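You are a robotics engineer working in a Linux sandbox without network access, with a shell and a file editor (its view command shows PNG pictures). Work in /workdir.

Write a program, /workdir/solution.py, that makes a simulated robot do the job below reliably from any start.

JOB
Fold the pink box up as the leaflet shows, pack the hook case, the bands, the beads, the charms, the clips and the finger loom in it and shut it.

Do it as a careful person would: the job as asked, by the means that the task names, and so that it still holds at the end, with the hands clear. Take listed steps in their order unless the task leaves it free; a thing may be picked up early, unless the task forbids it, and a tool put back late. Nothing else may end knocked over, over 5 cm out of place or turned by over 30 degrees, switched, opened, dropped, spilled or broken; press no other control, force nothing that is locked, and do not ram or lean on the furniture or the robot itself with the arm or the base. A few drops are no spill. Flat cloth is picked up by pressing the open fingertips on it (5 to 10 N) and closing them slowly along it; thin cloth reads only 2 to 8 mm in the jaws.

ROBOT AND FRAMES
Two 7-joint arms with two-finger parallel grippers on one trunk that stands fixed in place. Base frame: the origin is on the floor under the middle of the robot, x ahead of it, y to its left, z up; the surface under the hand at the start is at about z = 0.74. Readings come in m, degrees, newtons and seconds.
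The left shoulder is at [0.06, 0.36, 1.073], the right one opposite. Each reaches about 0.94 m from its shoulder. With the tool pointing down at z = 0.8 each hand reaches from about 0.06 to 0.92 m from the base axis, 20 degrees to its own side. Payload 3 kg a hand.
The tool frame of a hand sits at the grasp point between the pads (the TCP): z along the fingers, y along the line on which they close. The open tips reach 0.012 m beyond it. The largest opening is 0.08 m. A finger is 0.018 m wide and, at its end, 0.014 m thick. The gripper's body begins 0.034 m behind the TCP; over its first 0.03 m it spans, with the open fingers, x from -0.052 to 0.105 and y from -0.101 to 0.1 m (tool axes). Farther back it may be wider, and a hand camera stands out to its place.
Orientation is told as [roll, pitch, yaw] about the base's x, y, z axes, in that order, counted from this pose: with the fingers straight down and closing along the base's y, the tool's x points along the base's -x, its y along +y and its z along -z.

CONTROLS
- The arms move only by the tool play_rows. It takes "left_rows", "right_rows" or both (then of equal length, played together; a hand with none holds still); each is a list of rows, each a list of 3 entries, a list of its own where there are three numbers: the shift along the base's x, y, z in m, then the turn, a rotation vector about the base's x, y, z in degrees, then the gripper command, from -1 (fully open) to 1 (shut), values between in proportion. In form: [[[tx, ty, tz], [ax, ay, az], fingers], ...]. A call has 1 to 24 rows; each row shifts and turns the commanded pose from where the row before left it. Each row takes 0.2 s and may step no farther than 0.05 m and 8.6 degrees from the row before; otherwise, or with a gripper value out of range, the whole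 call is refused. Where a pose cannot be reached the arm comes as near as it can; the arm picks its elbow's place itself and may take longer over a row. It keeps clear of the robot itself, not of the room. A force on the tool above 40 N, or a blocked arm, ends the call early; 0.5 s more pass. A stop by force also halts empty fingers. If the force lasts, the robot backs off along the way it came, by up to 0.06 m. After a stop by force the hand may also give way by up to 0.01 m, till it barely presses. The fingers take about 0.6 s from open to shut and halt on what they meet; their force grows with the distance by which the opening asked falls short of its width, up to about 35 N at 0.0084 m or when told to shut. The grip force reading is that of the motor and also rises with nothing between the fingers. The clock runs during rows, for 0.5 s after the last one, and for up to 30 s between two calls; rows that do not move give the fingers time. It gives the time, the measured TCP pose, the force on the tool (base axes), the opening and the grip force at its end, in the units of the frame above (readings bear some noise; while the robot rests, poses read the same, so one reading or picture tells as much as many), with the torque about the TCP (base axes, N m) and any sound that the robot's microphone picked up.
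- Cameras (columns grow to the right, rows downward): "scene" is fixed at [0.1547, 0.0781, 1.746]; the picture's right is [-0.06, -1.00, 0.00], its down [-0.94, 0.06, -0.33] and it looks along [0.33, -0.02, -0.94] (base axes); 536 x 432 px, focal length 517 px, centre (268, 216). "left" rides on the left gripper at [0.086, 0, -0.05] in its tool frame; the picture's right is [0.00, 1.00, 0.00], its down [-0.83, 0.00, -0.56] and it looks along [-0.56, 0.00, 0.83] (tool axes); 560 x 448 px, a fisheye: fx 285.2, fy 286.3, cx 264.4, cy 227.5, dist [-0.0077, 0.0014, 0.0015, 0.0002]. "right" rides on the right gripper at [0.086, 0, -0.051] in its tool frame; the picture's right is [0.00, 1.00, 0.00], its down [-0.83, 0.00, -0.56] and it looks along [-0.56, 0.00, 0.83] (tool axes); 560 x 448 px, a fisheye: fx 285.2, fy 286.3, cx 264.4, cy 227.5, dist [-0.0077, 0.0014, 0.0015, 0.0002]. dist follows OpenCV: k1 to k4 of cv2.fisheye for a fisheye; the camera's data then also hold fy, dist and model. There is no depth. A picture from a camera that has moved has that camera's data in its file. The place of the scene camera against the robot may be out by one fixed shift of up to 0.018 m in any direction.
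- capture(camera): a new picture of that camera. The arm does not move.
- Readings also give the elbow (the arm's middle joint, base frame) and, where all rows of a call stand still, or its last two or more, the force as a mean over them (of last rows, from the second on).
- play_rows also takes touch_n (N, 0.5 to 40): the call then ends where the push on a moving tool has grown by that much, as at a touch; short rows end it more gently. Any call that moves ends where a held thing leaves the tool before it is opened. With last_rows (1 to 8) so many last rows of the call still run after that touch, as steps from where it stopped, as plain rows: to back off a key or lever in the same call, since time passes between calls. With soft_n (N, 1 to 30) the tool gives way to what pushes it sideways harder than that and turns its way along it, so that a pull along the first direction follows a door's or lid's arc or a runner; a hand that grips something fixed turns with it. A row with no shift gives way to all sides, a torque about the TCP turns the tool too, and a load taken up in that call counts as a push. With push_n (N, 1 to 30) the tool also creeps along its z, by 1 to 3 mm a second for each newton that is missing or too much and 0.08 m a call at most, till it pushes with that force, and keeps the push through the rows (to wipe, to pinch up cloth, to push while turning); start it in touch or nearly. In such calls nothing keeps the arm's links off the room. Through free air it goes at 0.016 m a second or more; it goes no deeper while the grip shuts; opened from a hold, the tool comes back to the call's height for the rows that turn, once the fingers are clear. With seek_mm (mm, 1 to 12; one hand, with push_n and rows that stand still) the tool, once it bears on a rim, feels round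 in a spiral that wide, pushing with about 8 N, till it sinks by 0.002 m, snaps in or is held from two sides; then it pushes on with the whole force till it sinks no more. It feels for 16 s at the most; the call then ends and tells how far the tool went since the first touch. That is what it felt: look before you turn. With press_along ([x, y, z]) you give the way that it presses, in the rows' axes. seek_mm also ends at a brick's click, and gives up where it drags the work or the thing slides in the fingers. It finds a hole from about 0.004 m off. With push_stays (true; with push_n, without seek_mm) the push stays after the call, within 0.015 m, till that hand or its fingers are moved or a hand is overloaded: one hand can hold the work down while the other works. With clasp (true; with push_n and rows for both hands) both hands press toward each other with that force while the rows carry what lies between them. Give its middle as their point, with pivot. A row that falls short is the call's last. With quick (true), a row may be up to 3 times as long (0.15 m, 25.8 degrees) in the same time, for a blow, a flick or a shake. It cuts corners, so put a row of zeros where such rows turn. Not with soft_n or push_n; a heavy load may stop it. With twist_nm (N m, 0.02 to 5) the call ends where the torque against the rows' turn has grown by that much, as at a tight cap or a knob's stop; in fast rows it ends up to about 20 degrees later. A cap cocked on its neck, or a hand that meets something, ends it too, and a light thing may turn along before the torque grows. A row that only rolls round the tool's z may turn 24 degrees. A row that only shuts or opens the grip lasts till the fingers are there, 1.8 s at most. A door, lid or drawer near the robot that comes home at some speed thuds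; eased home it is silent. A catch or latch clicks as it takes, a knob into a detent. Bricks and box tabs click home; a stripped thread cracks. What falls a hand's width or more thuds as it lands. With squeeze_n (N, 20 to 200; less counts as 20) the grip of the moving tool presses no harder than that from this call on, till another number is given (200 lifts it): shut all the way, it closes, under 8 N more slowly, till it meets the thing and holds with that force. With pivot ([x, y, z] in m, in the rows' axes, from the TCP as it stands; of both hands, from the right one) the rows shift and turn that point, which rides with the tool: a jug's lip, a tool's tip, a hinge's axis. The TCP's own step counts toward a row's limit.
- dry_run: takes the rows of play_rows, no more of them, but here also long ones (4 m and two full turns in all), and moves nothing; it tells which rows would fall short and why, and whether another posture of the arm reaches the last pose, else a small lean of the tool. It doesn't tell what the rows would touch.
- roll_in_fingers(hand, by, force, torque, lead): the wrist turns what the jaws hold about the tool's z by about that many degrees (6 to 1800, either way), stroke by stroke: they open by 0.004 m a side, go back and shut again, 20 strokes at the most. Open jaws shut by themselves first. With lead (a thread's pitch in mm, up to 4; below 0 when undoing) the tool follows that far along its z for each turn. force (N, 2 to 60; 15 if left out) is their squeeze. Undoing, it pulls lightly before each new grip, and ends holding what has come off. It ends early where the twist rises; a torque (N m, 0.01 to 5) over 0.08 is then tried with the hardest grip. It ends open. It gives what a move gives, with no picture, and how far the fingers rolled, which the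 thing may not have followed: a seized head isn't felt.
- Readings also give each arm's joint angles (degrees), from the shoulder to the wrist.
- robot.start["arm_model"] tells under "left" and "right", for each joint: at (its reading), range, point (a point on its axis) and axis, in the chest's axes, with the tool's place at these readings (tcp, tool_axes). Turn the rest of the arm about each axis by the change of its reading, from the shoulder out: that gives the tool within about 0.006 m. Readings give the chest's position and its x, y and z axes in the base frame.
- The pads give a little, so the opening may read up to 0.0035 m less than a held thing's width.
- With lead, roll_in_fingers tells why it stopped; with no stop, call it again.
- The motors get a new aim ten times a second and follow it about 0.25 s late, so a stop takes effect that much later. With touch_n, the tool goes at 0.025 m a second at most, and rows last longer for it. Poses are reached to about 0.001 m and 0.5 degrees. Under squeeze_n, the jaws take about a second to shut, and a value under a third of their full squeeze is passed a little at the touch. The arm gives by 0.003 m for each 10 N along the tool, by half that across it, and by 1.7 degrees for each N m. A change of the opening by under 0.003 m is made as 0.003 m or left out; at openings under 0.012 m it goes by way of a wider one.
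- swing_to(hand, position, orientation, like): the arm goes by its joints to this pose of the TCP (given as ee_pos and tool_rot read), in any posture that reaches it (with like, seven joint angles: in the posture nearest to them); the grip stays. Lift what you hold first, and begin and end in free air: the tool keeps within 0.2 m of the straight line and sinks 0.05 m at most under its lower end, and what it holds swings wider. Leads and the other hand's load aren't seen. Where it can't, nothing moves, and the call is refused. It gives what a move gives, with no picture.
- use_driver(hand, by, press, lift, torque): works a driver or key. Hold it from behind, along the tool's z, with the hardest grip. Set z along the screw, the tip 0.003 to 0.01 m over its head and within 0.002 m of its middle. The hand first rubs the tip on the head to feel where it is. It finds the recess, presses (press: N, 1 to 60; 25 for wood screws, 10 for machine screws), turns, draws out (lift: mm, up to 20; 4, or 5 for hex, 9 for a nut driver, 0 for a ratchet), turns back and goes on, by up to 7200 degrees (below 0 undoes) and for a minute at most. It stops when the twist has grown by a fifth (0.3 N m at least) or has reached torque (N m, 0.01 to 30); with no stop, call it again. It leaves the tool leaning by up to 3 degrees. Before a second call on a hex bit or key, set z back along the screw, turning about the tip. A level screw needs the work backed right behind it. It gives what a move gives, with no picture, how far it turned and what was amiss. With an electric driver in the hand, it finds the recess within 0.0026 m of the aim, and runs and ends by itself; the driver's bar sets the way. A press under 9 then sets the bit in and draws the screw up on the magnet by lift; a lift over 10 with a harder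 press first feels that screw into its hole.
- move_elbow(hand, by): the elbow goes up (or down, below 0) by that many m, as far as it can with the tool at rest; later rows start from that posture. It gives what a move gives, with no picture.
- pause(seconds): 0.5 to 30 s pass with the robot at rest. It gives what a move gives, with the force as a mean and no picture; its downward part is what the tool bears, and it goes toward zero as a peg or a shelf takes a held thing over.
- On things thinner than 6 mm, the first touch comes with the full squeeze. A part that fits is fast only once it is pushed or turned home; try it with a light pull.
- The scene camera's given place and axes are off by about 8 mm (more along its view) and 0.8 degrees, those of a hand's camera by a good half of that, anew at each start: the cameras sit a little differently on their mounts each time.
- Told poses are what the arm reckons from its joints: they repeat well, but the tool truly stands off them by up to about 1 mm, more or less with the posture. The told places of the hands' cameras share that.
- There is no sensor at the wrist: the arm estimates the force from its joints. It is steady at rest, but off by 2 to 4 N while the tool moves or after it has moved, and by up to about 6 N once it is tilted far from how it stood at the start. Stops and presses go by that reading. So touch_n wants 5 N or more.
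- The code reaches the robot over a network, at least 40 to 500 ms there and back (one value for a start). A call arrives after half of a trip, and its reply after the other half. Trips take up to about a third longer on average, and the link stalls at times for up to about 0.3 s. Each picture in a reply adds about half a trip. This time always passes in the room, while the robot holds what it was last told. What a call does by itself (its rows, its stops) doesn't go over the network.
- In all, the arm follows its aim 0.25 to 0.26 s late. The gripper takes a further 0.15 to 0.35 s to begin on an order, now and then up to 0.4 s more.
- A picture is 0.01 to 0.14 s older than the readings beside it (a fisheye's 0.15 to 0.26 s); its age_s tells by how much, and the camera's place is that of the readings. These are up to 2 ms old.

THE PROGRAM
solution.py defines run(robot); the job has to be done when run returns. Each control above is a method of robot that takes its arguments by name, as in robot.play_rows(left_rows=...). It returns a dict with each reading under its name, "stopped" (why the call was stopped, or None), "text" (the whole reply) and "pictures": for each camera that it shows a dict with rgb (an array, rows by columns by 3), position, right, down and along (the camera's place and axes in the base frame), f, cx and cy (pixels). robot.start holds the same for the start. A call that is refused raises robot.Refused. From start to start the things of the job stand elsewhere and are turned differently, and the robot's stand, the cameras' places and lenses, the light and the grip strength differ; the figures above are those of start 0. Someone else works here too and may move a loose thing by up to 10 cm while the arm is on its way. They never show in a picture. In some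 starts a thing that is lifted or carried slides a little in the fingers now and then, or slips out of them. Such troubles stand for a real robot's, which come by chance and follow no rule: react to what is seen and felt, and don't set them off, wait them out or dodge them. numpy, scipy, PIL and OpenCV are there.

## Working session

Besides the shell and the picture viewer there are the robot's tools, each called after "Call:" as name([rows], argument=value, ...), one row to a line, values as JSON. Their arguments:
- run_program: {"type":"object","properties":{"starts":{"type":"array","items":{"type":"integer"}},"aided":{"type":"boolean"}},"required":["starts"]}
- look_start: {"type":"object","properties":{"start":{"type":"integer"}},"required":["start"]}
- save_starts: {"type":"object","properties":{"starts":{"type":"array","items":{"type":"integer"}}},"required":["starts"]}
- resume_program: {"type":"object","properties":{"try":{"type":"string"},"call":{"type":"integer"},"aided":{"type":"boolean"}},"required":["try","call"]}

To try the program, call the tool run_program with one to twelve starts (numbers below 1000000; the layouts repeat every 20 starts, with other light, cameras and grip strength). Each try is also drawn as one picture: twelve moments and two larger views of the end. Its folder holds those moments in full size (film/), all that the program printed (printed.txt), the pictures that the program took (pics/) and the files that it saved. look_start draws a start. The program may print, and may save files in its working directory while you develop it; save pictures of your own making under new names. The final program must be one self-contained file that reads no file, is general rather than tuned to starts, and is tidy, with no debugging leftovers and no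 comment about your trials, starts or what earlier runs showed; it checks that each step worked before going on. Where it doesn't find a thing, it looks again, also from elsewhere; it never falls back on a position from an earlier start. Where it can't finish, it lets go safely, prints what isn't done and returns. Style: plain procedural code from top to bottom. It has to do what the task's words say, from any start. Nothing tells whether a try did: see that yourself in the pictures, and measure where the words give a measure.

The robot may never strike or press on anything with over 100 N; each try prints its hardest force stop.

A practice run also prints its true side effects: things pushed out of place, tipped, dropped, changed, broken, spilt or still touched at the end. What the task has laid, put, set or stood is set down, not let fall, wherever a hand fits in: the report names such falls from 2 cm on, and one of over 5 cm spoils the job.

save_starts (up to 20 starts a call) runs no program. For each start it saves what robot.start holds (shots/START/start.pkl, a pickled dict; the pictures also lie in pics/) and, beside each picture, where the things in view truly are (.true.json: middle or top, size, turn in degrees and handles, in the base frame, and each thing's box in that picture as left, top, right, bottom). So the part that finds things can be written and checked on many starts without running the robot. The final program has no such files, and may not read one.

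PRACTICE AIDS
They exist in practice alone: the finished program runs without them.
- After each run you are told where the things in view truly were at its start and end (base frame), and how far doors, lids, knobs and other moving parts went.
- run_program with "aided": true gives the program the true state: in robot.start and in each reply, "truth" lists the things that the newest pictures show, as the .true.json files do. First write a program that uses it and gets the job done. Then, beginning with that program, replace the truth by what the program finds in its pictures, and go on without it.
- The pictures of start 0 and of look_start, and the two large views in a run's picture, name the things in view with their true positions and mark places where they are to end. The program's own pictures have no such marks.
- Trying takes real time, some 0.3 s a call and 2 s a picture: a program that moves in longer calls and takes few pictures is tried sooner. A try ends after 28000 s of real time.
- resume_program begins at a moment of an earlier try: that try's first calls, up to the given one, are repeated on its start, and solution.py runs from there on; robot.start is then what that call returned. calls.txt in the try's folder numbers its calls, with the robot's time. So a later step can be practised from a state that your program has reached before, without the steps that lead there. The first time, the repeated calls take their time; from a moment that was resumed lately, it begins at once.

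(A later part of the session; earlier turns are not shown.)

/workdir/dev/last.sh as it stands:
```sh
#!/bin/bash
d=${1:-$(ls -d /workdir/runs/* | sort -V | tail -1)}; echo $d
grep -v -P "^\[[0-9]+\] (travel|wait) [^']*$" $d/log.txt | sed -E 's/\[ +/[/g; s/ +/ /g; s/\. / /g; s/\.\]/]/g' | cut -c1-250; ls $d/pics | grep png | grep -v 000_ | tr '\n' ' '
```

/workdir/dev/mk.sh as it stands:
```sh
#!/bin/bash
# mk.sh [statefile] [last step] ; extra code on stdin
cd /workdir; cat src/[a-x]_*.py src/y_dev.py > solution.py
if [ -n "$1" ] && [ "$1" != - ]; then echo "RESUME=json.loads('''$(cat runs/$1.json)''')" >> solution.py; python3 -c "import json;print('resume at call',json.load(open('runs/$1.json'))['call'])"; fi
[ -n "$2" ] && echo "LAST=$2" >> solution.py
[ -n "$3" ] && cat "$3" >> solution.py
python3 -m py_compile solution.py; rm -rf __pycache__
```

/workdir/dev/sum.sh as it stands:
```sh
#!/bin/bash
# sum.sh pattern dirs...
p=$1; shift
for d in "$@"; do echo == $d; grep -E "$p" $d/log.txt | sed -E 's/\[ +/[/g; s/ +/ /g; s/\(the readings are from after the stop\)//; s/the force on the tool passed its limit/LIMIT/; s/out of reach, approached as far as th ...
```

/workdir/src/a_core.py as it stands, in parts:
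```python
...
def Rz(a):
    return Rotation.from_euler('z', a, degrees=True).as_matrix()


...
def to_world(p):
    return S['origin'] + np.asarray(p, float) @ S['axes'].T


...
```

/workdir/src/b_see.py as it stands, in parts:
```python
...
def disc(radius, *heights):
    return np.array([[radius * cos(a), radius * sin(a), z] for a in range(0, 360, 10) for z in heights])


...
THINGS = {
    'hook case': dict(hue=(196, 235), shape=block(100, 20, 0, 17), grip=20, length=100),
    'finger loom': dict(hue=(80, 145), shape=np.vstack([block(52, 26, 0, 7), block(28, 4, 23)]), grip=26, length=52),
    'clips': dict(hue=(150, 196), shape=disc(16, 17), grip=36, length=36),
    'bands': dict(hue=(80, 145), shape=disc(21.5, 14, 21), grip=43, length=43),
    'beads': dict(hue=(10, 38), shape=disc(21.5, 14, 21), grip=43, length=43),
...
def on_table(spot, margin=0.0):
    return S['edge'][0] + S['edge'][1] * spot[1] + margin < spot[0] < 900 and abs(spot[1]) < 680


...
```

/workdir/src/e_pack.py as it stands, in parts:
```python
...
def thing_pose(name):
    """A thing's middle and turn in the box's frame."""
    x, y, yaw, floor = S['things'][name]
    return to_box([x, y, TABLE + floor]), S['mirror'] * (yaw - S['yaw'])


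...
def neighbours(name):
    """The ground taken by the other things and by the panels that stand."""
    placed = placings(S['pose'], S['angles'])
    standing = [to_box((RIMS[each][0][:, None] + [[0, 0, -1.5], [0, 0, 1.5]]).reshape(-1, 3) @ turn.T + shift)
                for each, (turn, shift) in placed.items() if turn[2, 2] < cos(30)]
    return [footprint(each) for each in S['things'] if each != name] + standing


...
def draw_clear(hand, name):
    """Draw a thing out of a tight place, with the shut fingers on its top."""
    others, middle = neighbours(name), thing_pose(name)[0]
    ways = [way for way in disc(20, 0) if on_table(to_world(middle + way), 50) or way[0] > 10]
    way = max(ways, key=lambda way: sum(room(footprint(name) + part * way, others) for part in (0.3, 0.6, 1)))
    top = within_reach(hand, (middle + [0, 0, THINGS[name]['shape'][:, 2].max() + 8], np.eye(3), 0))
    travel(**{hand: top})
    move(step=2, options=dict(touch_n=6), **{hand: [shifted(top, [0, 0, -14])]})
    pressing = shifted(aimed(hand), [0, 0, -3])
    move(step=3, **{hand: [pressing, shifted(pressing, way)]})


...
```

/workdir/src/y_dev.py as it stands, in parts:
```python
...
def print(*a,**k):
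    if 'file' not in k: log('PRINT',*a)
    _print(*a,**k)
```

Call:
run_program(starts=[318], aided=true)

```text
start 318: the program ran to its end; ended at 117 s after 71 calls; force stops 1, the hardest at 40 N; side effects: none; picture: runs/086_start318/film.png
truly, at the start (base frame, m): pink box middle [0.44, -0.077, 0.741], turned -156.0 degrees; hook case middle [0.342, -0.243, 0.748], turned -64.0 degrees; pink box inside top [0.441, -0.079, 0.743], turned -156.0 degrees; bands middle [0.305, 0.217, 0.75], turned -74.0 degrees; beads middle [0.414, 0.266, 0.75], turned -40.0 degrees; charms middle [0.549, 0.272, 0.75], turned 86.0 degrees; clips middle [0.266, -0.317, 0.748], turned 9.0 degrees; finger loom middle [0.348, -0.395, 0.751], turned 126.0 degrees; pink box left front ear middle [0.498, 0.054, 0.741], turned to -0.0 degrees (shut 90.0, open 0.0); leaflet middle [0.757, 0.006, 0.873], turned -85.0 degrees; pink box lid flap middle [0.548, -0.326, 0.741], turned to 0.0 degrees (shut 90.0, open 0.0); pink box left side middle [0.537, -0.036, 0.741], turned to -0.0 degrees (shut 90.0, open 0.0); pink box lid middle [0.514, -0.247, 0.741], turned to 0.0 degrees (shut 90.0, open 0.0); pink box left lid wing middle [0.602, -0.212, 0.741], turned to 0.0 degrees (shut 90.0, open 0.0); pink box inner wall middle [0.381, 0.059, 0.741], turned to 0.0 degrees (shut 90.0, open 0.0); pink box wall top middle [0.392, 0.035, 0.741], turned to -0.0 degrees (shut 90.0, open 0.0)
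truly, at the end (base frame, m): pink box middle [0.44, -0.077, 0.741], turned -156.0 degrees; hook case middle [0.348, -0.235, 0.748], turned -64.0 degrees; pink box inside top [0.441, -0.079, 0.743], turned -156.0 degrees; bands middle [0.288, 0.207, 0.75], turned -74.0 degrees; beads middle [0.407, 0.284, 0.75], turned -40.0 degrees; charms middle [0.569, 0.269, 0.75], turned 86.0 degrees; clips middle [0.276, -0.333, 0.748], turned 9.0 degrees; finger loom middle [0.362, -0.409, 0.751], turned 125.0 degrees; pink box right lid wing middle [0.429, -0.288, 0.741], turned to 0.0 degrees (shut 90.0, open 0.0); pink box lid flap middle [0.548, -0.326, 0.741], turned to 0.0 degrees (shut 90.0, open 0.0); pink box lid middle [0.514, -0.247, 0.741], turned to 0.0 degrees (shut 90.0, open 0.0); pink box right back ear middle [0.382, -0.206, 0.741], turned to 0.0 degrees (shut 90.0, open 0.0); pink box back wall middle [0.478, -0.165, 0.741], turned to -0.0 degrees (shut 90.0, open 0.0); pink box left lid wing middle [0.602, -0.212, 0.741], turned to 0.0 degrees (shut 90.0, open 0.0); pink box right side middle [0.344, -0.119, 0.741], turned to -0.0 degrees (shut 90.0, open 0.0); pink box left back ear middle [0.574, -0.122, 0.741], turned to 0.0 degrees (shut 90.0, open 0.0)
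truly, parts that move: pink box left front ear turns from 90 (shut) to 0 (open) degrees: -0 at the start, -0 to -0 on the way, -0 at the end; pink box lid flap turns from 90 (shut) to 0 (open) degrees: 0 at the start, 0 to 0 on the way, 0 at the end; pink box left side turns from 90 (shut) to 0 (open) degrees: -0 at the start, -0 to -0 on the way, -0 at the end; pink box lid turns from 90 (shut) to 0 (open) degrees: 0 at the start, 0 to 0 on the way, 0 at the end; pink box left lid wing turns from 90 (shut) to 0 (open) degrees: 0 at the start, 0 to 0 on the way, 0 at the end; pink box inner wall turns from 90 (shut) to 0 (open) degrees: 0 at the start, 0 to 0 on the way, 0 at the end; pink box wall top turns from 90 (shut) to 0 (open) degrees: -0 at the start, -0 to -0 on the way, -0 at the end; pink box front wall turns from 90 (shut) to 0 (open) degrees: -0 at the start, -0 to -0 on the way, -0 at the end
Trying again: a hand ran into something.
The box is folded, packed and shut.
```

```bash
cd /workdir; N=60 dev/sum.sh "DRAWN|draw_clear<|PRINT|TILT" runs/086_* | grep -v stopped | cut -c1-130
```

```text
== runs/086_start318
DRAWN hook case [5.9 7.8 -0.1 0. ]
[30] draw_clear<attempt l[-67.8 441.9 24.3] F[-2 -6 7] g0 MOVED finger loom [13. -14. 0.] |[10 112 1] 24 0
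DRAWN finger loom [13.6 -14.6 -0.5 0. ]
[39] draw_clear<attempt l[-153.5 365.6 22.7] F[0 -6 8] g0 MOVED clips [9. -16. 0.] |[10 112 1] 24 0
DRAWN clips [10.2 -16.3 41. 0. ]
[48] draw_clear<attempt f[-140.6 -173.2 24.2] F[1 -2 10] g0 |[10 112 1] 24 0
DRAWN bands [-17.6 -9.5 84.8 0. ]
[57] draw_clear<attempt f[-23.1 -249.7 21. ] F[-1 3 8] g0 |[10 112 1] 24 0
DRAWN beads [-6.6 17.9 69.2 0. ]
[66] draw_clear<attempt f[138.2 -235.5 21.2] F[-4 -1 8] g0 |[10 112 1] 24 0
DRAWN charms [19.2 -3.8 47.8 0. ]
PRINT The box is folded, packed and shut.
```

```bash
cd /workdir; dev/last.sh | sed -n 3,14p
```

```text
[1] swing_elbow_out<survey |[20 -77 1] 24 0
[2] swing_elbow_out<survey |[20 -77 1] 24 0
[3] travel<pictures l[-0.4 170.6 229.7] F[-1 0 -1] g80 f[-0.5 -170 228.8] F[1 0 -3] g80 |[20 -77 1] 24 0
[4] cap left |[20 -77 1] 24 0
[5] cap right |[20 -77 1] 24 0
[6] travel<pictures l[-0.3 199.8 249.7] F[-1 -1 0] g80 f[-0.5 -199.5 249.6] F[2 2 -4] g80 |[20 -77 1] 24 0
[7] cap left |[20 -77 1] 24 0
[8] cap right |[20 -77 1] 24 0
[9] travel<pictures l[-20.4 419.3 249.9] F[0 -1 0] g80 f[-20.4 -419.6 249.2] F[2 2 -2] g80 |[20 -77 1] 24 0
[10] cap left |[20 -77 1] 24 0
[11] cap right |[20 -77 1] 24 0
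[12] travel<pictures l[49.8 420.2 229.6] F[0 -1 0] g80 f[49.4 -420 229.8] F[3 0 -2] g80 |[20 -77 1] 24 0
```

```bash
cd /workdir; sed -n '/STEP 1/,/DRAWN hook/p' runs/086_start318/log.txt | cut -c1-420; python3 - <<'E'
import json
for l in open('runs/086_start318/joints.txt'):
    r=json.loads(l)
    if 17<r['n']<24: print(r['n'],r['time'],r['right_joint angles'],r['right_wrist_force'],r['right_ee_pos'])
E
```

```text
[14] STEP 1 t=19
[15] travel<retire f[  19.6 -335.   169.6] F[0 1 1] g60    |[ 10 112   1] 24 0
[16] travel<pictures l[-87.1 276.8 113.8] F[ 3 -2 -3] g40    |[ 10 112   1] 24 0
[17] cap right   |[ 10 112   1] 24 0
[18] travel<draw_clear l[-88.2 276.5  43.9] F[ 1 -2 -2] g0    |[ 10 112   1] 24 0
[19] travel<draw_clear l[-88.6 276.7  24.5] F[ 1  0 -2] g0    |[ 10 112   1] 24 0
[20] draw_clear<attempt l[-88.7 276.6  18.5] F[ 1 -2 -2] g0 ["stopped in row 5 (right hand): the force on the tool changed by as much as was asked; the commanded pose now lies on the row's line, as far along as the tool go"]   |[ 10 112   1] 24 0
[21] draw_clear<attempt l[-77.1 264.3  17.6] F[ 1  0 -1] g2 ['stopped in row 8 (right hand): the force on the tool passed its limit at 40 N (the readings are from after the stop); the commanded pose is now the measured one']   |[ 10 112   1] 24 0
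PRINT Trying again: a hand ran into something.
[22] attempt<test l[-77.8 263.6  32.5] F[ 2 -1 -4] g0 f[  19.3 -335.1  185.2] F[-1  2  0] g60    |[ 10 112   1] 24 0
[23] travel<pictures l[-88.3 276.6 115.3] F[ 2 -1 -2] g40    |[ 10 112   1] 24 0
[24] cap right   |[ 10 112   1] 24 0
DRAWN hook case [ 5.9  7.8 -0.1  0. ]
18 34.7 [-72.5, 54.1, 76.1, 156.9, -74.7, 59.3, 72.4] [0.9, 1.8, -1.6] [0.3441, -0.2405, 0.7956]
19 35.9 [-71.9, 54.7, 71.3, 158.2, -84.8, 54.6, 76.5] [0.6, 0.2, -1.8] [0.3428, -0.2411, 0.7764]
20 37.5 [-70.8, 55.0, 69.8, 157.7, -85.8, 54.2, 77.0] [0.9, 1.7, -1.5] [0.3427, -0.241, 0.7704]
21 39.8 [-67.1, 55.7, 69.4, 155.2, -84.6, 54.9, 78.0] [1.2, -0.4, -0.7] [0.3543, -0.2287, 0.7695]
22 41.4 [-69.4, 54.6, 72.9, 156.3, -81.7, 55.3, 76.8] [1.6, 0.8, -4.2] [0.3536, -0.228, 0.7844]
23 45.5 [-78.4, 72.2, 91.2, 154.2, -67.4, 85.6, -43.6] [1.6, 1.0, -2.5] [0.345, -0.2402, 0.8667]
```

```bash
cd /workdir; python3 - <<'E'
def sub(f,a,b):
    s=open(f).read(); assert s.count(a)==1,(f,a,s.count(a)); open(f,'w').write(s.replace(a,b))
P='src/e_pack.py'
sub(P,'''with the shut fingers on its top."""
    others, middle = neighbours(name), thing_pose(name)[0]
    ways = [way for way in disc(20, 0) if on_table(to_world(middle + way), 50) or way[0] > 10]
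''','''with the shut fingers on its top; a narrow one lengthwise, lest it tip."""
    thing, others, (middle, turn) = THINGS[name], neighbours(name), thing_pose(name)
    ways = [Rz(turn) @ way for way in disc(20, 0) if abs(way[1]) < 13 or thing['length'] == thing['grip']]
    ways = [way for way in ways if on_table(to_world(middle + way), 50) or way[0] > 5]
''')
sub(P,"THINGS[name]['shape'][:, 2].max() + 8]","thing['shape'][:, 2].max() + 8]")
E
dev/mk.sh
```

```text
(no output)
```

Call:
run_program(starts=[318,303,308,315,317,319,304,307], aided=true)

```text
start 318: the program ran to its end; ended at 792 s after 465 calls; force stops 0; side effects: none; picture: runs/087_start318/film.png
truly, at the start (base frame, m): pink box middle [0.44, -0.077, 0.741], turned -156.0 degrees; hook case middle [0.342, -0.243, 0.748], turned -64.0 degrees; pink box inside top [0.441, -0.079, 0.743], turned -156.0 degrees; bands middle [0.305, 0.217, 0.75], turned -74.0 degrees; beads middle [0.414, 0.266, 0.75], turned -40.0 degrees; charms middle [0.549, 0.272, 0.75], turned 86.0 degrees; clips middle [0.266, -0.317, 0.748], turned 9.0 degrees; finger loom middle [0.348, -0.395, 0.751], turned 126.0 degrees; pink box left front ear middle [0.498, 0.054, 0.741], turned to -0.0 degrees (shut 90.0, open 0.0); leaflet middle [0.757, 0.006, 0.873], turned -85.0 degrees; pink box lid flap middle [0.548, -0.326, 0.741], turned to 0.0 degrees (shut 90.0, open 0.0); pink box left side middle [0.537, -0.036, 0.741], turned to -0.0 degrees (shut 90.0, open 0.0); pink box lid middle [0.514, -0.247, 0.741], turned to 0.0 degrees (shut 90.0, open 0.0); pink box left lid wing middle [0.602, -0.212, 0.741], turned to 0.0 degrees (shut 90.0, open 0.0); pink box inner wall middle [0.381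, 0.059, 0.741], turned to 0.0 degrees (shut 90.0, open 0.0); pink box wall top middle [0.392, 0.035, 0.741], turned to -0.0 degrees (shut 90.0, open 0.0)
truly, at the end (base frame, m): pink box middle [0.441, 0.117, 0.741], turned -180.0 degrees; pink box wall top middle [0.44, 0.185, 0.789], turned to 88.3 degrees (shut 90.0, open 0.0); pink box front wall middle [0.44, 0.189, 0.765], turned to 89.4 degrees (shut 90.0, open 0.0); pink box inner wall middle [0.44, 0.181, 0.766], turned to 90.9 degrees (shut 90.0, open 0.0); pink box lid middle [0.441, 0.11, 0.787], turned to 93.9 degrees (shut 90.0, open 0.0); pink box left side middle [0.522, 0.117, 0.765], turned to 89.4 degrees (shut 90.0, open 0.0); pink box right side middle [0.359, 0.116, 0.765], turned to 89.4 degrees (shut 90.0, open 0.0); pink box right lid wing middle [0.364, 0.112, 0.769], turned to 91.7 degrees (shut 90.0, open 0.0); pink box back wall middle [0.441, 0.044, 0.765], turned to 87.4 degrees (shut 90.0, open 0.0)
truly, parts that move: pink box left front ear turns from 90 (shut) to 0 (open) degrees: -0 at the start, -24.4 to 144.9 on the way, 89.6 at the end; pink box lid flap turns from 90 (shut) to 0 (open) degrees: 0 at the start, 0 to 101.8 on the way, 85.8 at the end; pink box left side turns from 90 (shut) to 0 (open) degrees: -0 at the start, -0 to 146.9 on the way, 89.4 at the end; pink box lid turns from 90 (shut) to 0 (open) degrees: 0 at the start, 0 to 93.9 on the way, 93.9 at the end; pink box left lid wing turns from 90 (shut) to 0 (open) degrees: 0 at the start, 0 to 162.8 on the way, 91.9 at the end; pink box inner wall turns from 90 (shut) to 0 (open) degrees: 0 at the start, 0 to 107.4 on the way, 90.9 at the end; pink box wall top turns from 90 (shut) to 0 (open) degrees: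 -0 at the start, -0.2 to 98.3 on the way, 88.3 at the end; pink box front wall turns from 90 (shut) to 0 (open) degrees: -0 at the start, -0.1 to 90.9 on the way, 89.4 at the end
The charms slipped out of the fingers.
The box is folded, packed and shut.

start 303: the program ran to its end; ended at 833 s after 428 calls; force stops 0; side effects: none; picture: runs/087_start303/film.png
truly, at the start (base frame, m): pink box middle [0.563, 0.233, 0.741], turned -165.0 degrees; hook case middle [0.688, -0.105, 0.748], turned -14.0 degrees; pink box inside top [0.564, 0.232, 0.743], turned -165.0 degrees; bands middle [0.489, 0.464, 0.75], turned 57.0 degrees; beads middle [0.41, 0.478, 0.75], turned 60.0 degrees; charms middle [0.456, 0.547, 0.75], turned -90.0 degrees; clips middle [0.432, -0.197, 0.748], turned -146.0 degrees; finger loom middle [0.428, 0.015, 0.751], turned 159.0 degrees; pink box inner wall middle [0.525, 0.377, 0.741], turned to 0.0 degrees (shut 90.0, open 0.0); pink box wall top middle [0.532, 0.351, 0.741], turned to -0.0 degrees (shut 90.0, open 0.0); pink box front wall middle [0.539, 0.325, 0.741], turned to -0.0 degrees (shut 90.0, open 0.0); pink box right front ear middle [0.437, 0.3, 0.741], turned to -0.0 degrees (shut 90.0, open 0.0); pink box left front ear middle [0.639, 0.355, 0.741], turned to -0.0 degrees (shut 90.0, open 0.0); pink box right lid wing middle [0.521, 0.027, 0.741], turned to 0.0 degrees (shut 90.0, open 0.0); pink box right side middle [0.462, 0.206, 0.741], turned to -0.0 degrees (shut 90.0, open 0.0); pink box left side middle [0.665, 0.261, 0.741], turned to -0.0 degrees (shut 90.0, open 0.0)
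truly, at the end (base frame, m): pink box middle [0.482, 0.115, 0.741], turned -180.0 degrees; pink box inside top [0.482, 0.113, 0.743], turned -180.0 degrees; pink box wall top middle [0.482, 0.183, 0.789], turned to 87.9 degrees (shut 90.0, open 0.0); pink box front wall middle [0.482, 0.187, 0.765], turned to 89.4 degrees (shut 90.0, open 0.0); pink box inner wall middle [0.482, 0.18, 0.766], turned to 91.3 degrees (shut 90.0, open 0.0); pink box lid flap middle [0.482, 0.175, 0.767], turned to 86.1 degrees (shut 90.0, open 0.0); pink box lid middle [0.482, 0.108, 0.787], turned to 93.5 degrees (shut 90.0, open 0.0); pink box right side middle [0.4, 0.114, 0.765], turned to 89.3 degrees (shut 90.0, open 0.0); pink box right lid wing middle [0.406, 0.11, 0.77], turned to 93.3 degrees (shut 90.0, open 0.0); pink box left side middle [0.564, 0.116, 0.765], turned to 89.3 degrees (shut 90.0, open 0.0); pink box back wall middle [0.483, 0.042, 0.765], turned to 87.4 degrees (shut 90.0, open 0.0); leaflet middle [0.843, 0.227, 0.873], turned -77.0 degrees
truly, parts that move: pink box inner wall turns from 90 (shut) to 0 (open) degrees: 0 at the start, 0 to 108 on the way, 91.3 at the end; pink box wall top turns from 90 (shut) to 0 (open) degrees: -0 at the start, -0.3 to 97 on the way, 87.9 at the end; pink box front wall turns from 90 (shut) to 0 (open) degrees: -0 at the start, -0 to 91.5 on the way, 89.4 at the end; pink box right front ear turns from 90 (shut) to 0 (open) degrees: -0 at the start, -23.6 to 147.3 on the way, 89.6 at the end; pink box left front ear turns from 90 (shut) to 0 (open) degrees: -0 at the start, -20.4 to 145.2 on the way, 89.6 at the end; pink box right lid wing turns from 90 (shut) to 0 (open) degrees: 0 at the start, 0 to 164.7 on the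 way, 93.3 at the end; pink box right side turns from 90 (shut) to 0 (open) degrees: -0 at the start, -0 to 146.6 on the way, 89.3 at the end; pink box left side turns from 90 (shut) to 0 (open) degrees: -0 at the start, -0 to 145.4 on the way, 89.3 at the end
The box is folded, packed and shut.

start 308: the program ran to its end; ended at 838 s after 461 calls; force stops 1, the hardest at 40 N; side effects: none; picture: runs/087_start308/film.png
truly, at the start (base frame, m): pink box middle [0.604, -0.026, 0.741], turned -16.0 degrees; hook case middle [0.732, -0.243, 0.748], turned -72.0 degrees; pink box inside top [0.605, -0.024, 0.743], turned -16.0 degrees; bands middle [0.444, 0.082, 0.75], turned 131.0 degrees; beads middle [0.495, 0.386, 0.75], turned 154.0 degrees; charms middle [0.553, 0.284, 0.75], turned -47.0 degrees; clips middle [0.494, -0.248, 0.748], turned -36.0 degrees; finger loom middle [0.421, -0.082, 0.751], turned 52.0 degrees; pink box inner wall middle [0.564, -0.169, 0.741], turned to 0.0 degrees (shut 90.0, open 0.0); pink box wall top middle [0.571, -0.143, 0.741], turned to -0.0 degrees (shut 90.0, open 0.0); pink box left lid wing middle [0.564, 0.181, 0.741], turned to 0.0 degrees (shut 90.0, open 0.0); pink box front wall middle [0.578, -0.118, 0.741], turned to -0.0 degrees (shut 90.0, open 0.0); pink box left front ear middle [0.477, -0.091, 0.741], turned to -0.0 degrees (shut 90.0, open 0.0); pink box lid flap middle [0.678, 0.235, 0.741], turned to 0.0 degrees (shut 90.0, open 0.0); pink box left back ear middle [0.529, 0.094, 0.741], turned to 0.0 degrees (shut 90.0, open 0.0); pink box lid middle [0.654, 0.152, 0.741], turned to 0.0 degrees (shut 90.0, open 0.0)
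truly, at the end (base frame, m): pink box middle [0.535, -0.115, 0.741], turned -1.0 degrees; pink box inside top [0.535, -0.114, 0.743], turned -1.0 degrees; pink box wall top middle [0.534, -0.184, 0.789], turned to 88.9 degrees (shut 90.0, open 0.0); pink box front wall middle [0.534, -0.187, 0.765], turned to 89.4 degrees (shut 90.0, open 0.0); pink box inner wall middle [0.534, -0.18, 0.765], turned to 90.3 degrees (shut 90.0, open 0.0); pink box lid flap middle [0.534, -0.175, 0.768], turned to 86.5 degrees (shut 90.0, open 0.0); pink box left side middle [0.453, -0.114, 0.765], turned to 89.3 degrees (shut 90.0, open 0.0); pink box left lid wing middle [0.458, -0.11, 0.77], turned to 92.8 degrees (shut 90.0, open 0.0); pink box lid middle [0.535, -0.108, 0.788], turned to 93.1 degrees (shut 90.0, open 0.0); pink box right side middle [0.616, -0.116, 0.765], turned to 89.3 degrees (shut 90.0, open 0.0); pink box left back ear middle [0.48, -0.046, 0.765], turned to 89.4 degrees (shut 90.0, open 0.0); pink box back wall middle [0.535, -0.043, 0.765], turned to 87.4 degrees (shut 90.0, open 0.0)
truly, parts that move: pink box inner wall turns from 90 (shut) to 0 (open) degrees: 0 at the start, 0 to 109.1 on the way, 90.3 at the end; pink box wall top turns from 90 (shut) to 0 (open) degrees: -0 at the start, -0.2 to 98 on the way, 88.9 at the end; pink box left lid wing turns from 90 (shut) to 0 (open) degrees: 0 at the start, 0 to 164.7 on the way, 92.8 at the end; pink box front wall turns from 90 (shut) to 0 (open) degrees: -0 at the start, -0.1 to 90.8 on the way, 89.4 at the end; pink box left front ear turns from 90 (shut) to 0 (open) degrees: -0 at the start, -27.8 to 148.4 on the way, 89.6 at the end; pink box lid flap turns from 90 (shut) to 0 (open) degrees: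 0 at the start, 0 to 101.1 on the way, 86.5 at the end; pink box left back ear turns from 90 (shut) to 0 (open) degrees: 0 at the start, -27.8 to 164.6 on the way, 89.4 at the end; pink box lid turns from 90 (shut) to 0 (open) degrees: 0 at the start, 0 to 93.1 on the way, 93.1 at the end
Trying again: a hand ran into something.
The box is folded, packed and shut.

start 315: the program ran to its end; ended at 803 s after 455 calls; force stops 0; side effects: none; picture: runs/087_start315/film.png
truly, at the start (base frame, m): pink box middle [0.394, 0.063, 0.741], turned -6.0 degrees; hook case middle [0.468, -0.212, 0.748], turned -88.0 degrees; pink box inside top [0.394, 0.065, 0.743], turned -6.0 degrees; bands middle [0.603, 0.307, 0.75], turned -42.0 degrees; beads middle [0.294, 0.354, 0.75], turned 80.0 degrees; charms middle [0.26, 0.234, 0.75], turned 177.0 degrees; clips middle [0.291, -0.231, 0.748], turned 111.0 degrees; finger loom middle [0.401, -0.372, 0.751], turned 142.0 degrees; pink box right lid wing middle [0.508, 0.24, 0.741], turned to 0.0 degrees (shut 90.0, open 0.0); leaflet middle [0.679, -0.021, 0.873], turned -106.0 degrees; pink box right back ear middle [0.508, 0.146, 0.741], turned to 0.0 degrees (shut 90.0, open 0.0); pink box lid flap middle [0.422, 0.332, 0.741], turned to 0.0 degrees (shut 90.0, open 0.0); pink box lid middle [0.413, 0.247, 0.741], turned to -0.0 degrees (shut 90.0, open 0.0); pink box right front ear middle [0.488, -0.045, 0.741], turned to -0.0 degrees (shut 90.0, open 0.0); pink box back wall middle [0.404, 0.158, 0.741], turned to -0.0 degrees (shut 90.0, open 0.0); pink box right side middle [0.499, 0.052, 0.741], turned to -0.0 degrees (shut 90.0, open 0.0)
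truly, at the end (base frame, m): pink box middle [0.382, -0.118, 0.741], turned 0.0 degrees; pink box inside top [0.382, -0.116, 0.743], turned 0.0 degrees; pink box wall top middle [0.382, -0.186, 0.789], turned to 88.6 degrees (shut 90.0, open 0.0); pink box front wall middle [0.382, -0.19, 0.765], turned to 89.4 degrees (shut 90.0, open 0.0); pink box inner wall middle [0.382, -0.183, 0.765], turned to 90.5 degrees (shut 90.0, open 0.0); pink box lid flap middle [0.382, -0.178, 0.767], turned to 86.2 degrees (shut 90.0, open 0.0); pink box right side middle [0.464, -0.118, 0.765], turned to 89.4 degrees (shut 90.0, open 0.0); pink box right lid wing middle [0.459, -0.114, 0.77], turned to 89.9 degrees (shut 90.0, open 0.0); pink box lid middle [0.382, -0.111, 0.787], turned to 93.5 degrees (shut 90.0, open 0.0); pink box left lid wing middle [0.306, -0.113, 0.77], turned to 93.1 degrees (shut 90.0, open 0.0); pink box left side middle [0.301, -0.118, 0.765], turned to 89.4 degrees (shut 90.0, open 0.0); pink box back wall middle [0.382, -0.045, 0.765], turned to 87.4 degrees (shut 90.0, open 0.0); leaflet middle [0.683, -0.019, 0.873], turned -105.0 degrees
truly, parts that move: pink box right lid wing turns from 90 (shut) to 0 (open) degrees: 0 at the start, 0 to 158.9 on the way, 89.9 at the end; pink box right back ear turns from 90 (shut) to 0 (open) degrees: 0 at the start, -27.9 to 161.7 on the way, 89.6 at the end; pink box lid flap turns from 90 (shut) to 0 (open) degrees: 0 at the start, 0 to 112.8 on the way, 86.2 at the end; pink box lid turns from 90 (shut) to 0 (open) degrees: -0 at the start, -0.1 to 93.5 on the way, 93.5 at the end; pink box right front ear turns from 90 (shut) to 0 (open) degrees: -0 at the start, -27.8 to 145.6 on the way, 89.6 at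 the end; pink box back wall turns from 90 (shut) to 0 (open) degrees: -0 at the start, -0.5 to 90.6 on the way, 87.4 at the end; pink box right side turns from 90 (shut) to 0 (open) degrees: -0 at the start, -0 to 148.3 on the way, 89.4 at the end; pink box left lid wing turns from 90 (shut) to 0 (open) degrees: 0 at the start, 0 to 164.4 on the way, 93.1 at the end
The box is folded, packed and shut.

start 317: the program ran to its end; ended at 719 s after 399 calls; force stops 0; side effects: none; picture: runs/087_start317/film.png
truly, at the start (base frame, m): pink box middle [0.506, -0.051, 0.741], turned 1.0 degrees; hook case middle [0.416, -0.245, 0.748], turned -31.0 degrees; pink box inside top [0.506, -0.05, 0.743], turned 1.0 degrees; bands middle [0.405, 0.286, 0.75], turned -38.0 degrees; beads middle [0.635, 0.332, 0.75], turned 157.0 degrees; charms middle [0.474, 0.391, 0.75], turned -139.0 degrees; clips middle [0.627, -0.274, 0.748], turned 3.0 degrees; finger loom middle [0.441, -0.333, 0.751], turned -52.0 degrees; pink box right lid wing middle [0.597, 0.139, 0.741], turned to 0.0 degrees (shut 90.0, open 0.0); pink box lid flap middle [0.5, 0.219, 0.741], turned to 0.0 degrees (shut 90.0, open 0.0); pink box lid middle [0.502, 0.134, 0.741], turned to -0.0 degrees (shut 90.0, open 0.0); pink box right front ear middle [0.613, -0.146, 0.741], turned to -0.0 degrees (shut 90.0, open 0.0); pink box inner wall middle [0.509, -0.2, 0.741], turned to 0.0 degrees (shut 90.0, open 0.0); pink box wall top middle [0.509, -0.173, 0.741], turned to -0.0 degrees (shut 90.0, open 0.0); pink box right back ear middle [0.609, 0.046, 0.741], turned to 0.0 degrees (shut 90.0, open 0.0); pink box front wall middle [0.508, -0.147, 0.741], turned to -0.0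 degrees (shut 90.0, open 0.0)
truly, at the end (base frame, m): pink box middle [0.483, -0.115, 0.741], turned 0.0 degrees; pink box inside top [0.483, -0.114, 0.743], turned 0.0 degrees; pink box wall top middle [0.484, -0.184, 0.789], turned to 88.3 degrees (shut 90.0, open 0.0); pink box front wall middle [0.484, -0.187, 0.765], turned to 89.4 degrees (shut 90.0, open 0.0); pink box inner wall middle [0.484, -0.18, 0.766], turned to 90.9 degrees (shut 90.0, open 0.0); pink box lid flap middle [0.484, -0.176, 0.768], turned to 86.3 degrees (shut 90.0, open 0.0); pink box lid middle [0.483, -0.108, 0.788], turned to 93.3 degrees (shut 90.0, open 0.0); pink box left side middle [0.402, -0.116, 0.765], turned to 89.3 degrees (shut 90.0, open 0.0); pink box left lid wing middle [0.407, -0.111, 0.77], turned to 93.4 degrees (shut 90.0, open 0.0); pink box right lid wing middle [0.559, -0.111, 0.77], turned to 92.5 degrees (shut 90.0, open 0.0); pink box right side middle [0.565, -0.115, 0.765], turned to 89.3 degrees (shut 90.0, open 0.0); pink box left back ear middle [0.428, -0.047, 0.765], turned to 89.4 degrees (shut 90.0, open 0.0); pink box back wall middle [0.483, -0.043, 0.765], turned to 87.4 degrees (shut 90.0, open 0.0)
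truly, parts that move: pink box right lid wing turns from 90 (shut) to 0 (open) degrees: 0 at the start, 0 to 164.4 on the way, 92.5 at the end; pink box lid flap turns from 90 (shut) to 0 (open) degrees: 0 at the start, 0 to 103.6 on the way, 86.3 at the end; pink box lid turns from 90 (shut) to 0 (open) degrees: -0 at the start, -0 to 93.3 on the way, 93.3 at the end; pink box right front ear turns from 90 (shut) to 0 (open) degrees: -0 at the start, -19.9 to 145 on the way, 89.6 at the end; pink box inner wall turns from 90 (shut) to 0 (open) degrees: 0 at the start, 0 to 106 on the way, 90.9 at the end; pink box wall top turns from 90 (shut) to 0 (open) degrees: -0 at the start, -0.2 to 98.3 on the way, 88.3 at the end; pink box right back ear turns from 90 (shut) to 0 (open) degrees: 0 at the start, -20.3 to 160.6 on the way, 89.4 at the end; pink box front wall turns from 90 (shut) to 0 (open) degrees: -0 at the start, -0 to 90.8 on the way, 89.4 at the end
The box is folded, packed and shut.

start 319: the program ran to its end; ended at 68 s after 42 calls; force stops 2, the hardest at 40 N; side effects: none; picture: runs/087_start319/film.png
truly, at the start (base frame, m): pink box middle [0.39, 0.061, 0.741], turned 26.0 degrees; hook case middle [0.449, -0.225, 0.748], turned -139.0 degrees; pink box inside top [0.389, 0.063, 0.743], turned 26.0 degrees; bands middle [0.353, 0.449, 0.75], turned -5.0 degrees; beads middle [0.537, 0.49, 0.75], turned -65.0 degrees; charms middle [0.525, 0.392, 0.75], turned 128.0 degrees; clips middle [0.292, -0.154, 0.748], turned 4.0 degrees; finger loom middle [0.314, -0.269, 0.751], turned 134.0 degrees; leaflet middle [0.685, 0.032, 0.873], turned -105.0 degrees; pink box right lid wing middle [0.394, 0.272, 0.741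], turned to 0.0 degrees (shut 90.0, open 0.0); pink box right back ear middle [0.444, 0.192, 0.741], turned to 0.0 degrees (shut 90.0, open 0.0); pink box inner wall middle [0.454, -0.073, 0.741], turned to 0.0 degrees (shut 90.0, open 0.0); pink box right front ear middle [0.527, 0.019, 0.741], turned to -0.0 degrees (shut 90.0, open 0.0); pink box wall top middle [0.443, -0.049, 0.741], turned to -0.0 degrees (shut 90.0, open 0.0); pink box lid flap middle [0.273, 0.305, 0.741], turned to 0.0 degrees (shut 90.0, open 0.0); pink box lid middle [0.31, 0.228, 0.741], turned to -0.0 degrees (shut 90.0, open 0.0)
truly, at the end (base frame, m): pink box middle [0.39, 0.061, 0.741], turned 26.0 degrees; hook case middle [0.449, -0.225, 0.748], turned -139.0 degrees; pink box inside top [0.389, 0.063, 0.743], turned 26.0 degrees; bands middle [0.353, 0.449, 0.75], turned -5.0 degrees; beads middle [0.537, 0.49, 0.75], turned -65.0 degrees; charms middle [0.525, 0.392, 0.75], turned 128.0 degrees; clips middle [0.44, -0.32, 0.748], turned 4.0 degrees; finger loom middle [0.316, -0.27, 0.751], turned 137.0 degrees; pink box right lid wing middle [0.394, 0.272, 0.741], turned to 0.0 degrees (shut 90.0, open 0.0); pink box right back ear middle [0.444, 0.192, 0.741], turned to 0.0 degrees (shut 90.0, open 0.0); pink box lid flap middle [0.273, 0.305, 0.741], turned to 0.0 degrees (shut 90.0, open 0.0); pink box lid middle [0.31, 0.228, 0.741], turned to -0.0 degrees (shut 90.0, open 0.0); pink box back wall middle [0.349, 0.147, 0.741], turned to -0.0 degrees (shut 90.0, open 0.0); pink box right side middle [0.485, 0.107, 0.741], turned to -0.0 degrees (shut 90.0, open 0.0); pink box inner wall middle [0.454, -0.073, 0.741], turned to 0.0 degrees (shut 90.0, open 0.0); pink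 box left lid wing middle [0.223, 0.19, 0.741], turned to 0.0 degrees (shut 90.0, open 0.0)
truly, parts that move: pink box right lid wing turns from 90 (shut) to 0 (open) degrees: 0 at the start, 0 to 0 on the way, 0 at the end; pink box right back ear turns from 90 (shut) to 0 (open) degrees: 0 at the start, 0 to 0 on the way, 0 at the end; pink box inner wall turns from 90 (shut) to 0 (open) degrees: 0 at the start, 0 to 0 on the way, 0 at the end; pink box right front ear turns from 90 (shut) to 0 (open) degrees: -0 at the start, -0 to -0 on the way, -0 at the end; pink box wall top turns from 90 (shut) to 0 (open) degrees: -0 at the start, -0 to -0 on the way, -0 at the end; pink box lid flap turns from 90 (shut) to 0 (open) degrees: 0 at the start, 0 to 0 on the way, 0 at the end; pink box lid turns from 90 (shut) to 0 (open) degrees: -0 at the start, -0 to -0 on the way, -0 at the end; pink box right side turns from 90 (shut) to 0 (open) degrees: -0 at the start, -0 to -0 on the way, -0 at the end
Trying again: a hand ran into something.
Stopped: a hand ran into something. Not done: laying the blank straight, raising the sides, folding the ears, rolling the front wall, folding the wings and the flap, packing, shutting the lid.

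start 304: the program ran to its end; ended at 878 s after 486 calls; force stops 0; side effects: none; picture: runs/087_start304/film.png
truly, at the start (base frame, m): pink box middle [0.613, -0.043, 0.741], turned 1.0 degrees; hook case middle [0.611, -0.378, 0.748], turned -31.0 degrees; pink box inside top [0.613, -0.041, 0.743], turned 1.0 degrees; bands middle [0.606, 0.394, 0.75], turned 0.0 degrees; beads middle [0.71, 0.258, 0.75], turned -158.0 degrees; charms middle [0.503, 0.26, 0.75], turned -152.0 degrees; clips middle [0.519, -0.261, 0.748], turned -126.0 degrees; finger loom middle [0.516, -0.342, 0.751], turned -174.0 degrees; pink box lid flap middle [0.607, 0.227, 0.741], turned to 0.0 degrees (shut 90.0, open 0.0); pink box left front ear middle [0.511, -0.143, 0.741], turned to -0.0 degrees (shut 90.0, open 0.0); pink box inner wall middle [0.617, -0.192, 0.741], turned to 0.0 degrees (shut 90.0, open 0.0); pink box wall top middle [0.616, -0.165, 0.741], turned to -0.0 degrees (shut 90.0, open 0.0); pink box lid middle [0.609, 0.142, 0.741], turned to -0.0 degrees (shut 90.0, open 0.0); pink box front wall middle [0.616, -0.138, 0.741], turned to -0.0 degrees (shut 90.0, open 0.0); pink box right lid wing middle [0.704, 0.147, 0.741], turned to 0.0 degrees (shut 90.0, open 0.0); pink box left lid wing middle [0.514, 0.143, 0.741], turned to 0.0 degrees (shut 90.0, open 0.0)
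truly, at the end (base frame, m): pink box middle [0.582, -0.113, 0.741], turned -1.0 degrees; pink box inside top [0.582, -0.111, 0.743], turned -1.0 degrees; pink box wall top middle [0.58, -0.182, 0.789], turned to 84.8 degrees (shut 90.0, open 0.0); pink box front wall middle [0.58, -0.185, 0.765], turned to 89.4 degrees (shut 90.0, open 0.0); pink box inner wall middle [0.581, -0.178, 0.766], turned to 94.3 degrees (shut 90.0, open 0.0); pink box lid flap middle [0.581, -0.173, 0.769], turned to 86.7 degrees (shut 90.0, open 0.0); pink box left side middle [0.5, -0.112, 0.765], turned to 89.2 degrees (shut 90.0, open 0.0); pink box left lid wing middle [0.507, -0.108, 0.77], turned to 97.2 degrees (shut 90.0, open 0.0); pink box lid middle [0.582, -0.106, 0.788], turned to 92.9 degrees (shut 90.0, open 0.0); pink box right side middle [0.663, -0.114, 0.765], turned to 89.2 degrees (shut 90.0, open 0.0); pink box left back ear middle [0.527, -0.044, 0.765], turned to 89.5 degrees (shut 90.0, open 0.0); pink box back wall middle [0.583, -0.04, 0.765], turned to 87.3 degrees (shut 90.0, open 0.0)
truly, parts that move: pink box lid flap turns from 90 (shut) to 0 (open) degrees: 0 at the start, 0 to 100 on the way, 86.7 at the end; pink box left front ear turns from 90 (shut) to 0 (open) degrees: -0 at the start, -27.1 to 147.8 on the way, 89.6 at the end; pink box inner wall turns from 90 (shut) to 0 (open) degrees: 0 at the start, 0 to 107 on the way, 94.3 at the end; pink box wall top turns from 90 (shut) to 0 (open) degrees: -0 at the start, -0.3 to 86.8 on the way, 84.8 at the end; pink box lid turns from 90 (shut) to 0 (open) degrees: -0 at the start, -0.1 to 92.9 on the way, 92.9 at the end; pink box front wall turns from 90 (shut) to 0 (open) degrees: -0 at the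 start, -0.1 to 91.8 on the way, 89.4 at the end; pink box right lid wing turns from 90 (shut) to 0 (open) degrees: 0 at the start, 0 to 162.4 on the way, 91.2 at the end; pink box left lid wing turns from 90 (shut) to 0 (open) degrees: 0 at the start, 0 to 172 on the way, 97.2 at the end
The hook case slipped out of the fingers.
The box is folded, packed and shut.

start 307: the program ran to its end; ended at 742 s after 439 calls; force stops 0; side effects: none; picture: runs/087_start307/film.png
truly, at the start (base frame, m): pink box middle [0.417, -0.03, 0.741], turned -7.0 degrees; hook case middle [0.51, -0.269, 0.748], turned 162.0 degrees; pink box inside top [0.418, -0.028, 0.743], turned -7.0 degrees; bands middle [0.278, 0.28, 0.75], turned 161.0 degrees; beads middle [0.457, 0.384, 0.75], turned -170.0 degrees; charms middle [0.366, 0.335, 0.75], turned -110.0 degrees; clips middle [0.28, -0.238, 0.748], turned 170.0 degrees; finger loom middle [0.356, -0.253, 0.751], turned 25.0 degrees; pink box lid flap middle [0.448, 0.239, 0.741], turned to 0.0 degrees (shut 90.0, open 0.0); pink box right front ear middle [0.511, -0.139, 0.741], turned to -0.0 degrees (shut 90.0, open 0.0); pink box lid middle [0.439, 0.154, 0.741], turned to -0.0 degrees (shut 90.0, open 0.0); pink box right lid wing middle [0.533, 0.146, 0.741], turned to 0.0 degrees (shut 90.0, open 0.0); pink box right side middle [0.522, -0.042, 0.741], turned to -0.0 degrees (shut 90.0, open 0.0); pink box left lid wing middle [0.345, 0.168, 0.741], turned to 0.0 degrees (shut 90.0, open 0.0); pink box wall top middle [0.403, -0.151, 0.741], turned to -0.0 degrees (shut 90.0, open 0.0); pink box inner wall middle [0.4, -0.177, 0.741], turned to 0.0 degrees (shut 90.0, open 0.0)
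truly, at the end (base frame, m): pink box middle [0.437, -0.113, 0.741], turned 0.0 degrees; pink box inside top [0.437, -0.112, 0.743], turned 0.0 degrees; pink box wall top middle [0.437, -0.182, 0.789], turned to 89.2 degrees (shut 90.0, open 0.0); pink box front wall middle [0.437, -0.185, 0.765], turned to 89.4 degrees (shut 90.0, open 0.0); pink box inner wall middle [0.437, -0.178, 0.765], turned to 89.9 degrees (shut 90.0, open 0.0); pink box lid flap middle [0.437, -0.174, 0.763], turned to 85.0 degrees (shut 90.0, open 0.0); pink box lid middle [0.437, -0.107, 0.786], turned to 94.7 degrees (shut 90.0, open 0.0); pink box right side middle [0.519, -0.114, 0.765], turned to 89.6 degrees (shut 90.0, open 0.0); pink box left side middle [0.356, -0.113, 0.765], turned to 89.6 degrees (shut 90.0, open 0.0); pink box left lid wing middle [0.361, -0.109, 0.768], turned to 92.6 degrees (shut 90.0, open 0.0); pink box back wall middle [0.438, -0.041, 0.765], turned to 87.8 degrees (shut 90.0, open 0.0); pink box left back ear middle [0.382, -0.045, 0.765], turned to 89.4 degrees (shut 90.0, open 0.0); leaflet middle [0.765, 0.106, 0.873], turned -99.0 degrees
truly, parts that move: pink box lid flap turns from 90 (shut) to 0 (open) degrees: 0 at the start, 0 to 104.4 on the way, 85 at the end; pink box right front ear turns from 90 (shut) to 0 (open) degrees: -0 at the start, -22.2 to 146.7 on the way, 89.6 at the end; pink box lid turns from 90 (shut) to 0 (open) degrees: -0 at the start, -0 to 94.7 on the way, 94.7 at the end; pink box right lid wing turns from 90 (shut) to 0 (open) degrees: 0 at the start, 0 to 163.8 on the way, 91.8 at the end; pink box right side turns from 90 (shut) to 0 (open) degrees: -0 at the start, -0 to 146.1 on the way, 89.6 at the end;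 pink box left lid wing turns from 90 (shut) to 0 (open) degrees: 0 at the start, 0 to 164.7 on the way, 92.6 at the end; pink box wall top turns from 90 (shut) to 0 (open) degrees: -0 at the start, -0.3 to 98.2 on the way, 89.2 at the end; pink box inner wall turns from 90 (shut) to 0 (open) degrees: 0 at the start, 0 to 106.6 on the way, 89.9 at the end
The box is folded, packed and shut.
```

```bash
cd /workdir; dev/sum.sh "PRINT|END|MOVED|TILT|SHIFTED|passed its limit|out of reach|draw_clear<" runs/087_*
```

```text
== runs/087_start303
PRINT The box is folded, packed and shut.
END t=832 fasi=89 nesi=89 fafrea=90 nefrea=90 fabaea=89 nebaea=89 frwa=89 wato=88 inwa=91 bawa=87 li=94 fawi=92 newi=93 fl=86
== runs/087_start304
PRINT The hook case slipped out of the fingers.
[428] THING hook case err [0.5 0.7] -0 floor 0 SHIFTED [72.8 -29.6]
PRINT The box is folded, packed and shut.
END t=878 fasi=89 nesi=89 fafrea=90 nefrea=90 fabaea=90 nebaea=90 frwa=89 wato=85 inwa=94 bawa=87 li=93 fawi=91 newi=97 fl=87
== runs/087_start307
[23] THING hook case err [1.7 1.8] 0 floor 0 SHIFTED [-59.4 15.5]
PRINT The box is folded, packed and shut.
END t=742 fasi=90 nesi=90 fafrea=90 nefrea=90 fabaea=90 nebaea=89 frwa=89 wato=89 inwa=90 bawa=88 li=95 fawi=92 newi=93 fl=85
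== runs/087_start308
[160] unload<travel f[39.7 2.1 7.3] F[1 -2 -2] g70 ['stopped in row 3 (right hand): LIMIT at 40 N 
PRINT The box is folded, packed and shut.
END t=838 fasi=89 nesi=89 fafrea=90 nefrea=90 fabaea=89 nebaea=89 frwa=89 wato=89 inwa=90 bawa=87 li=93 fawi=93 newi=93 fl=86
== runs/087_start315
PRINT The box is folded, packed and shut.
END t=803 fasi=89 nesi=89 fafrea=90 nefrea=90 fabaea=90 nebaea=90 frwa=89 wato=89 inwa=90 bawa=87 li=94 fawi=90 newi=93 fl=86
== runs/087_start317
PRINT The box is folded, packed and shut.
END t=718 fasi=89 nesi=89 fafrea=90 nefrea=90 fabaea=89 nebaea=89 frwa=89 wato=88 inwa=91 bawa=87 li=93 fawi=93 newi=93 fl=86
== runs/087_start318
PRINT The charms slipped out of the fingers.
PRINT The box is folded, packed and shut.
END t=792 fasi=89 nesi=89 fafrea=90 nefrea=90 fabaea=90 nebaea=90 frwa=89 wato=88 inwa=91 bawa=87 li=94 fawi=92 newi=92 fl=86
== runs/087_start319
[32] grip<close_on f[-36.3 -233.9 12. ] F[0 0 4] g4 ['stopped in row 1 (right hand): LIMIT at 40 N 
[40] grip<pick f[-34.9 -235.7 12.4] F[1 1 0] g24 ['stopped in row 1 (right hand): LIMIT at 40 N 
PRINT Stopped: a hand ran into something. Not done: laying the blank straight, raising the sides, folding the ears, rolling the front wall, folding the wings and the flap, packing, shutting the lid.
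END t=68 fasi=-0 nesi=0 fafrea=-0 nefrea=-0 fabaea=0 nebaea=0 frwa=-0 wato=-0 inwa=0 bawa=-0 li=-0 fawi=0 newi=0 fl=0
```

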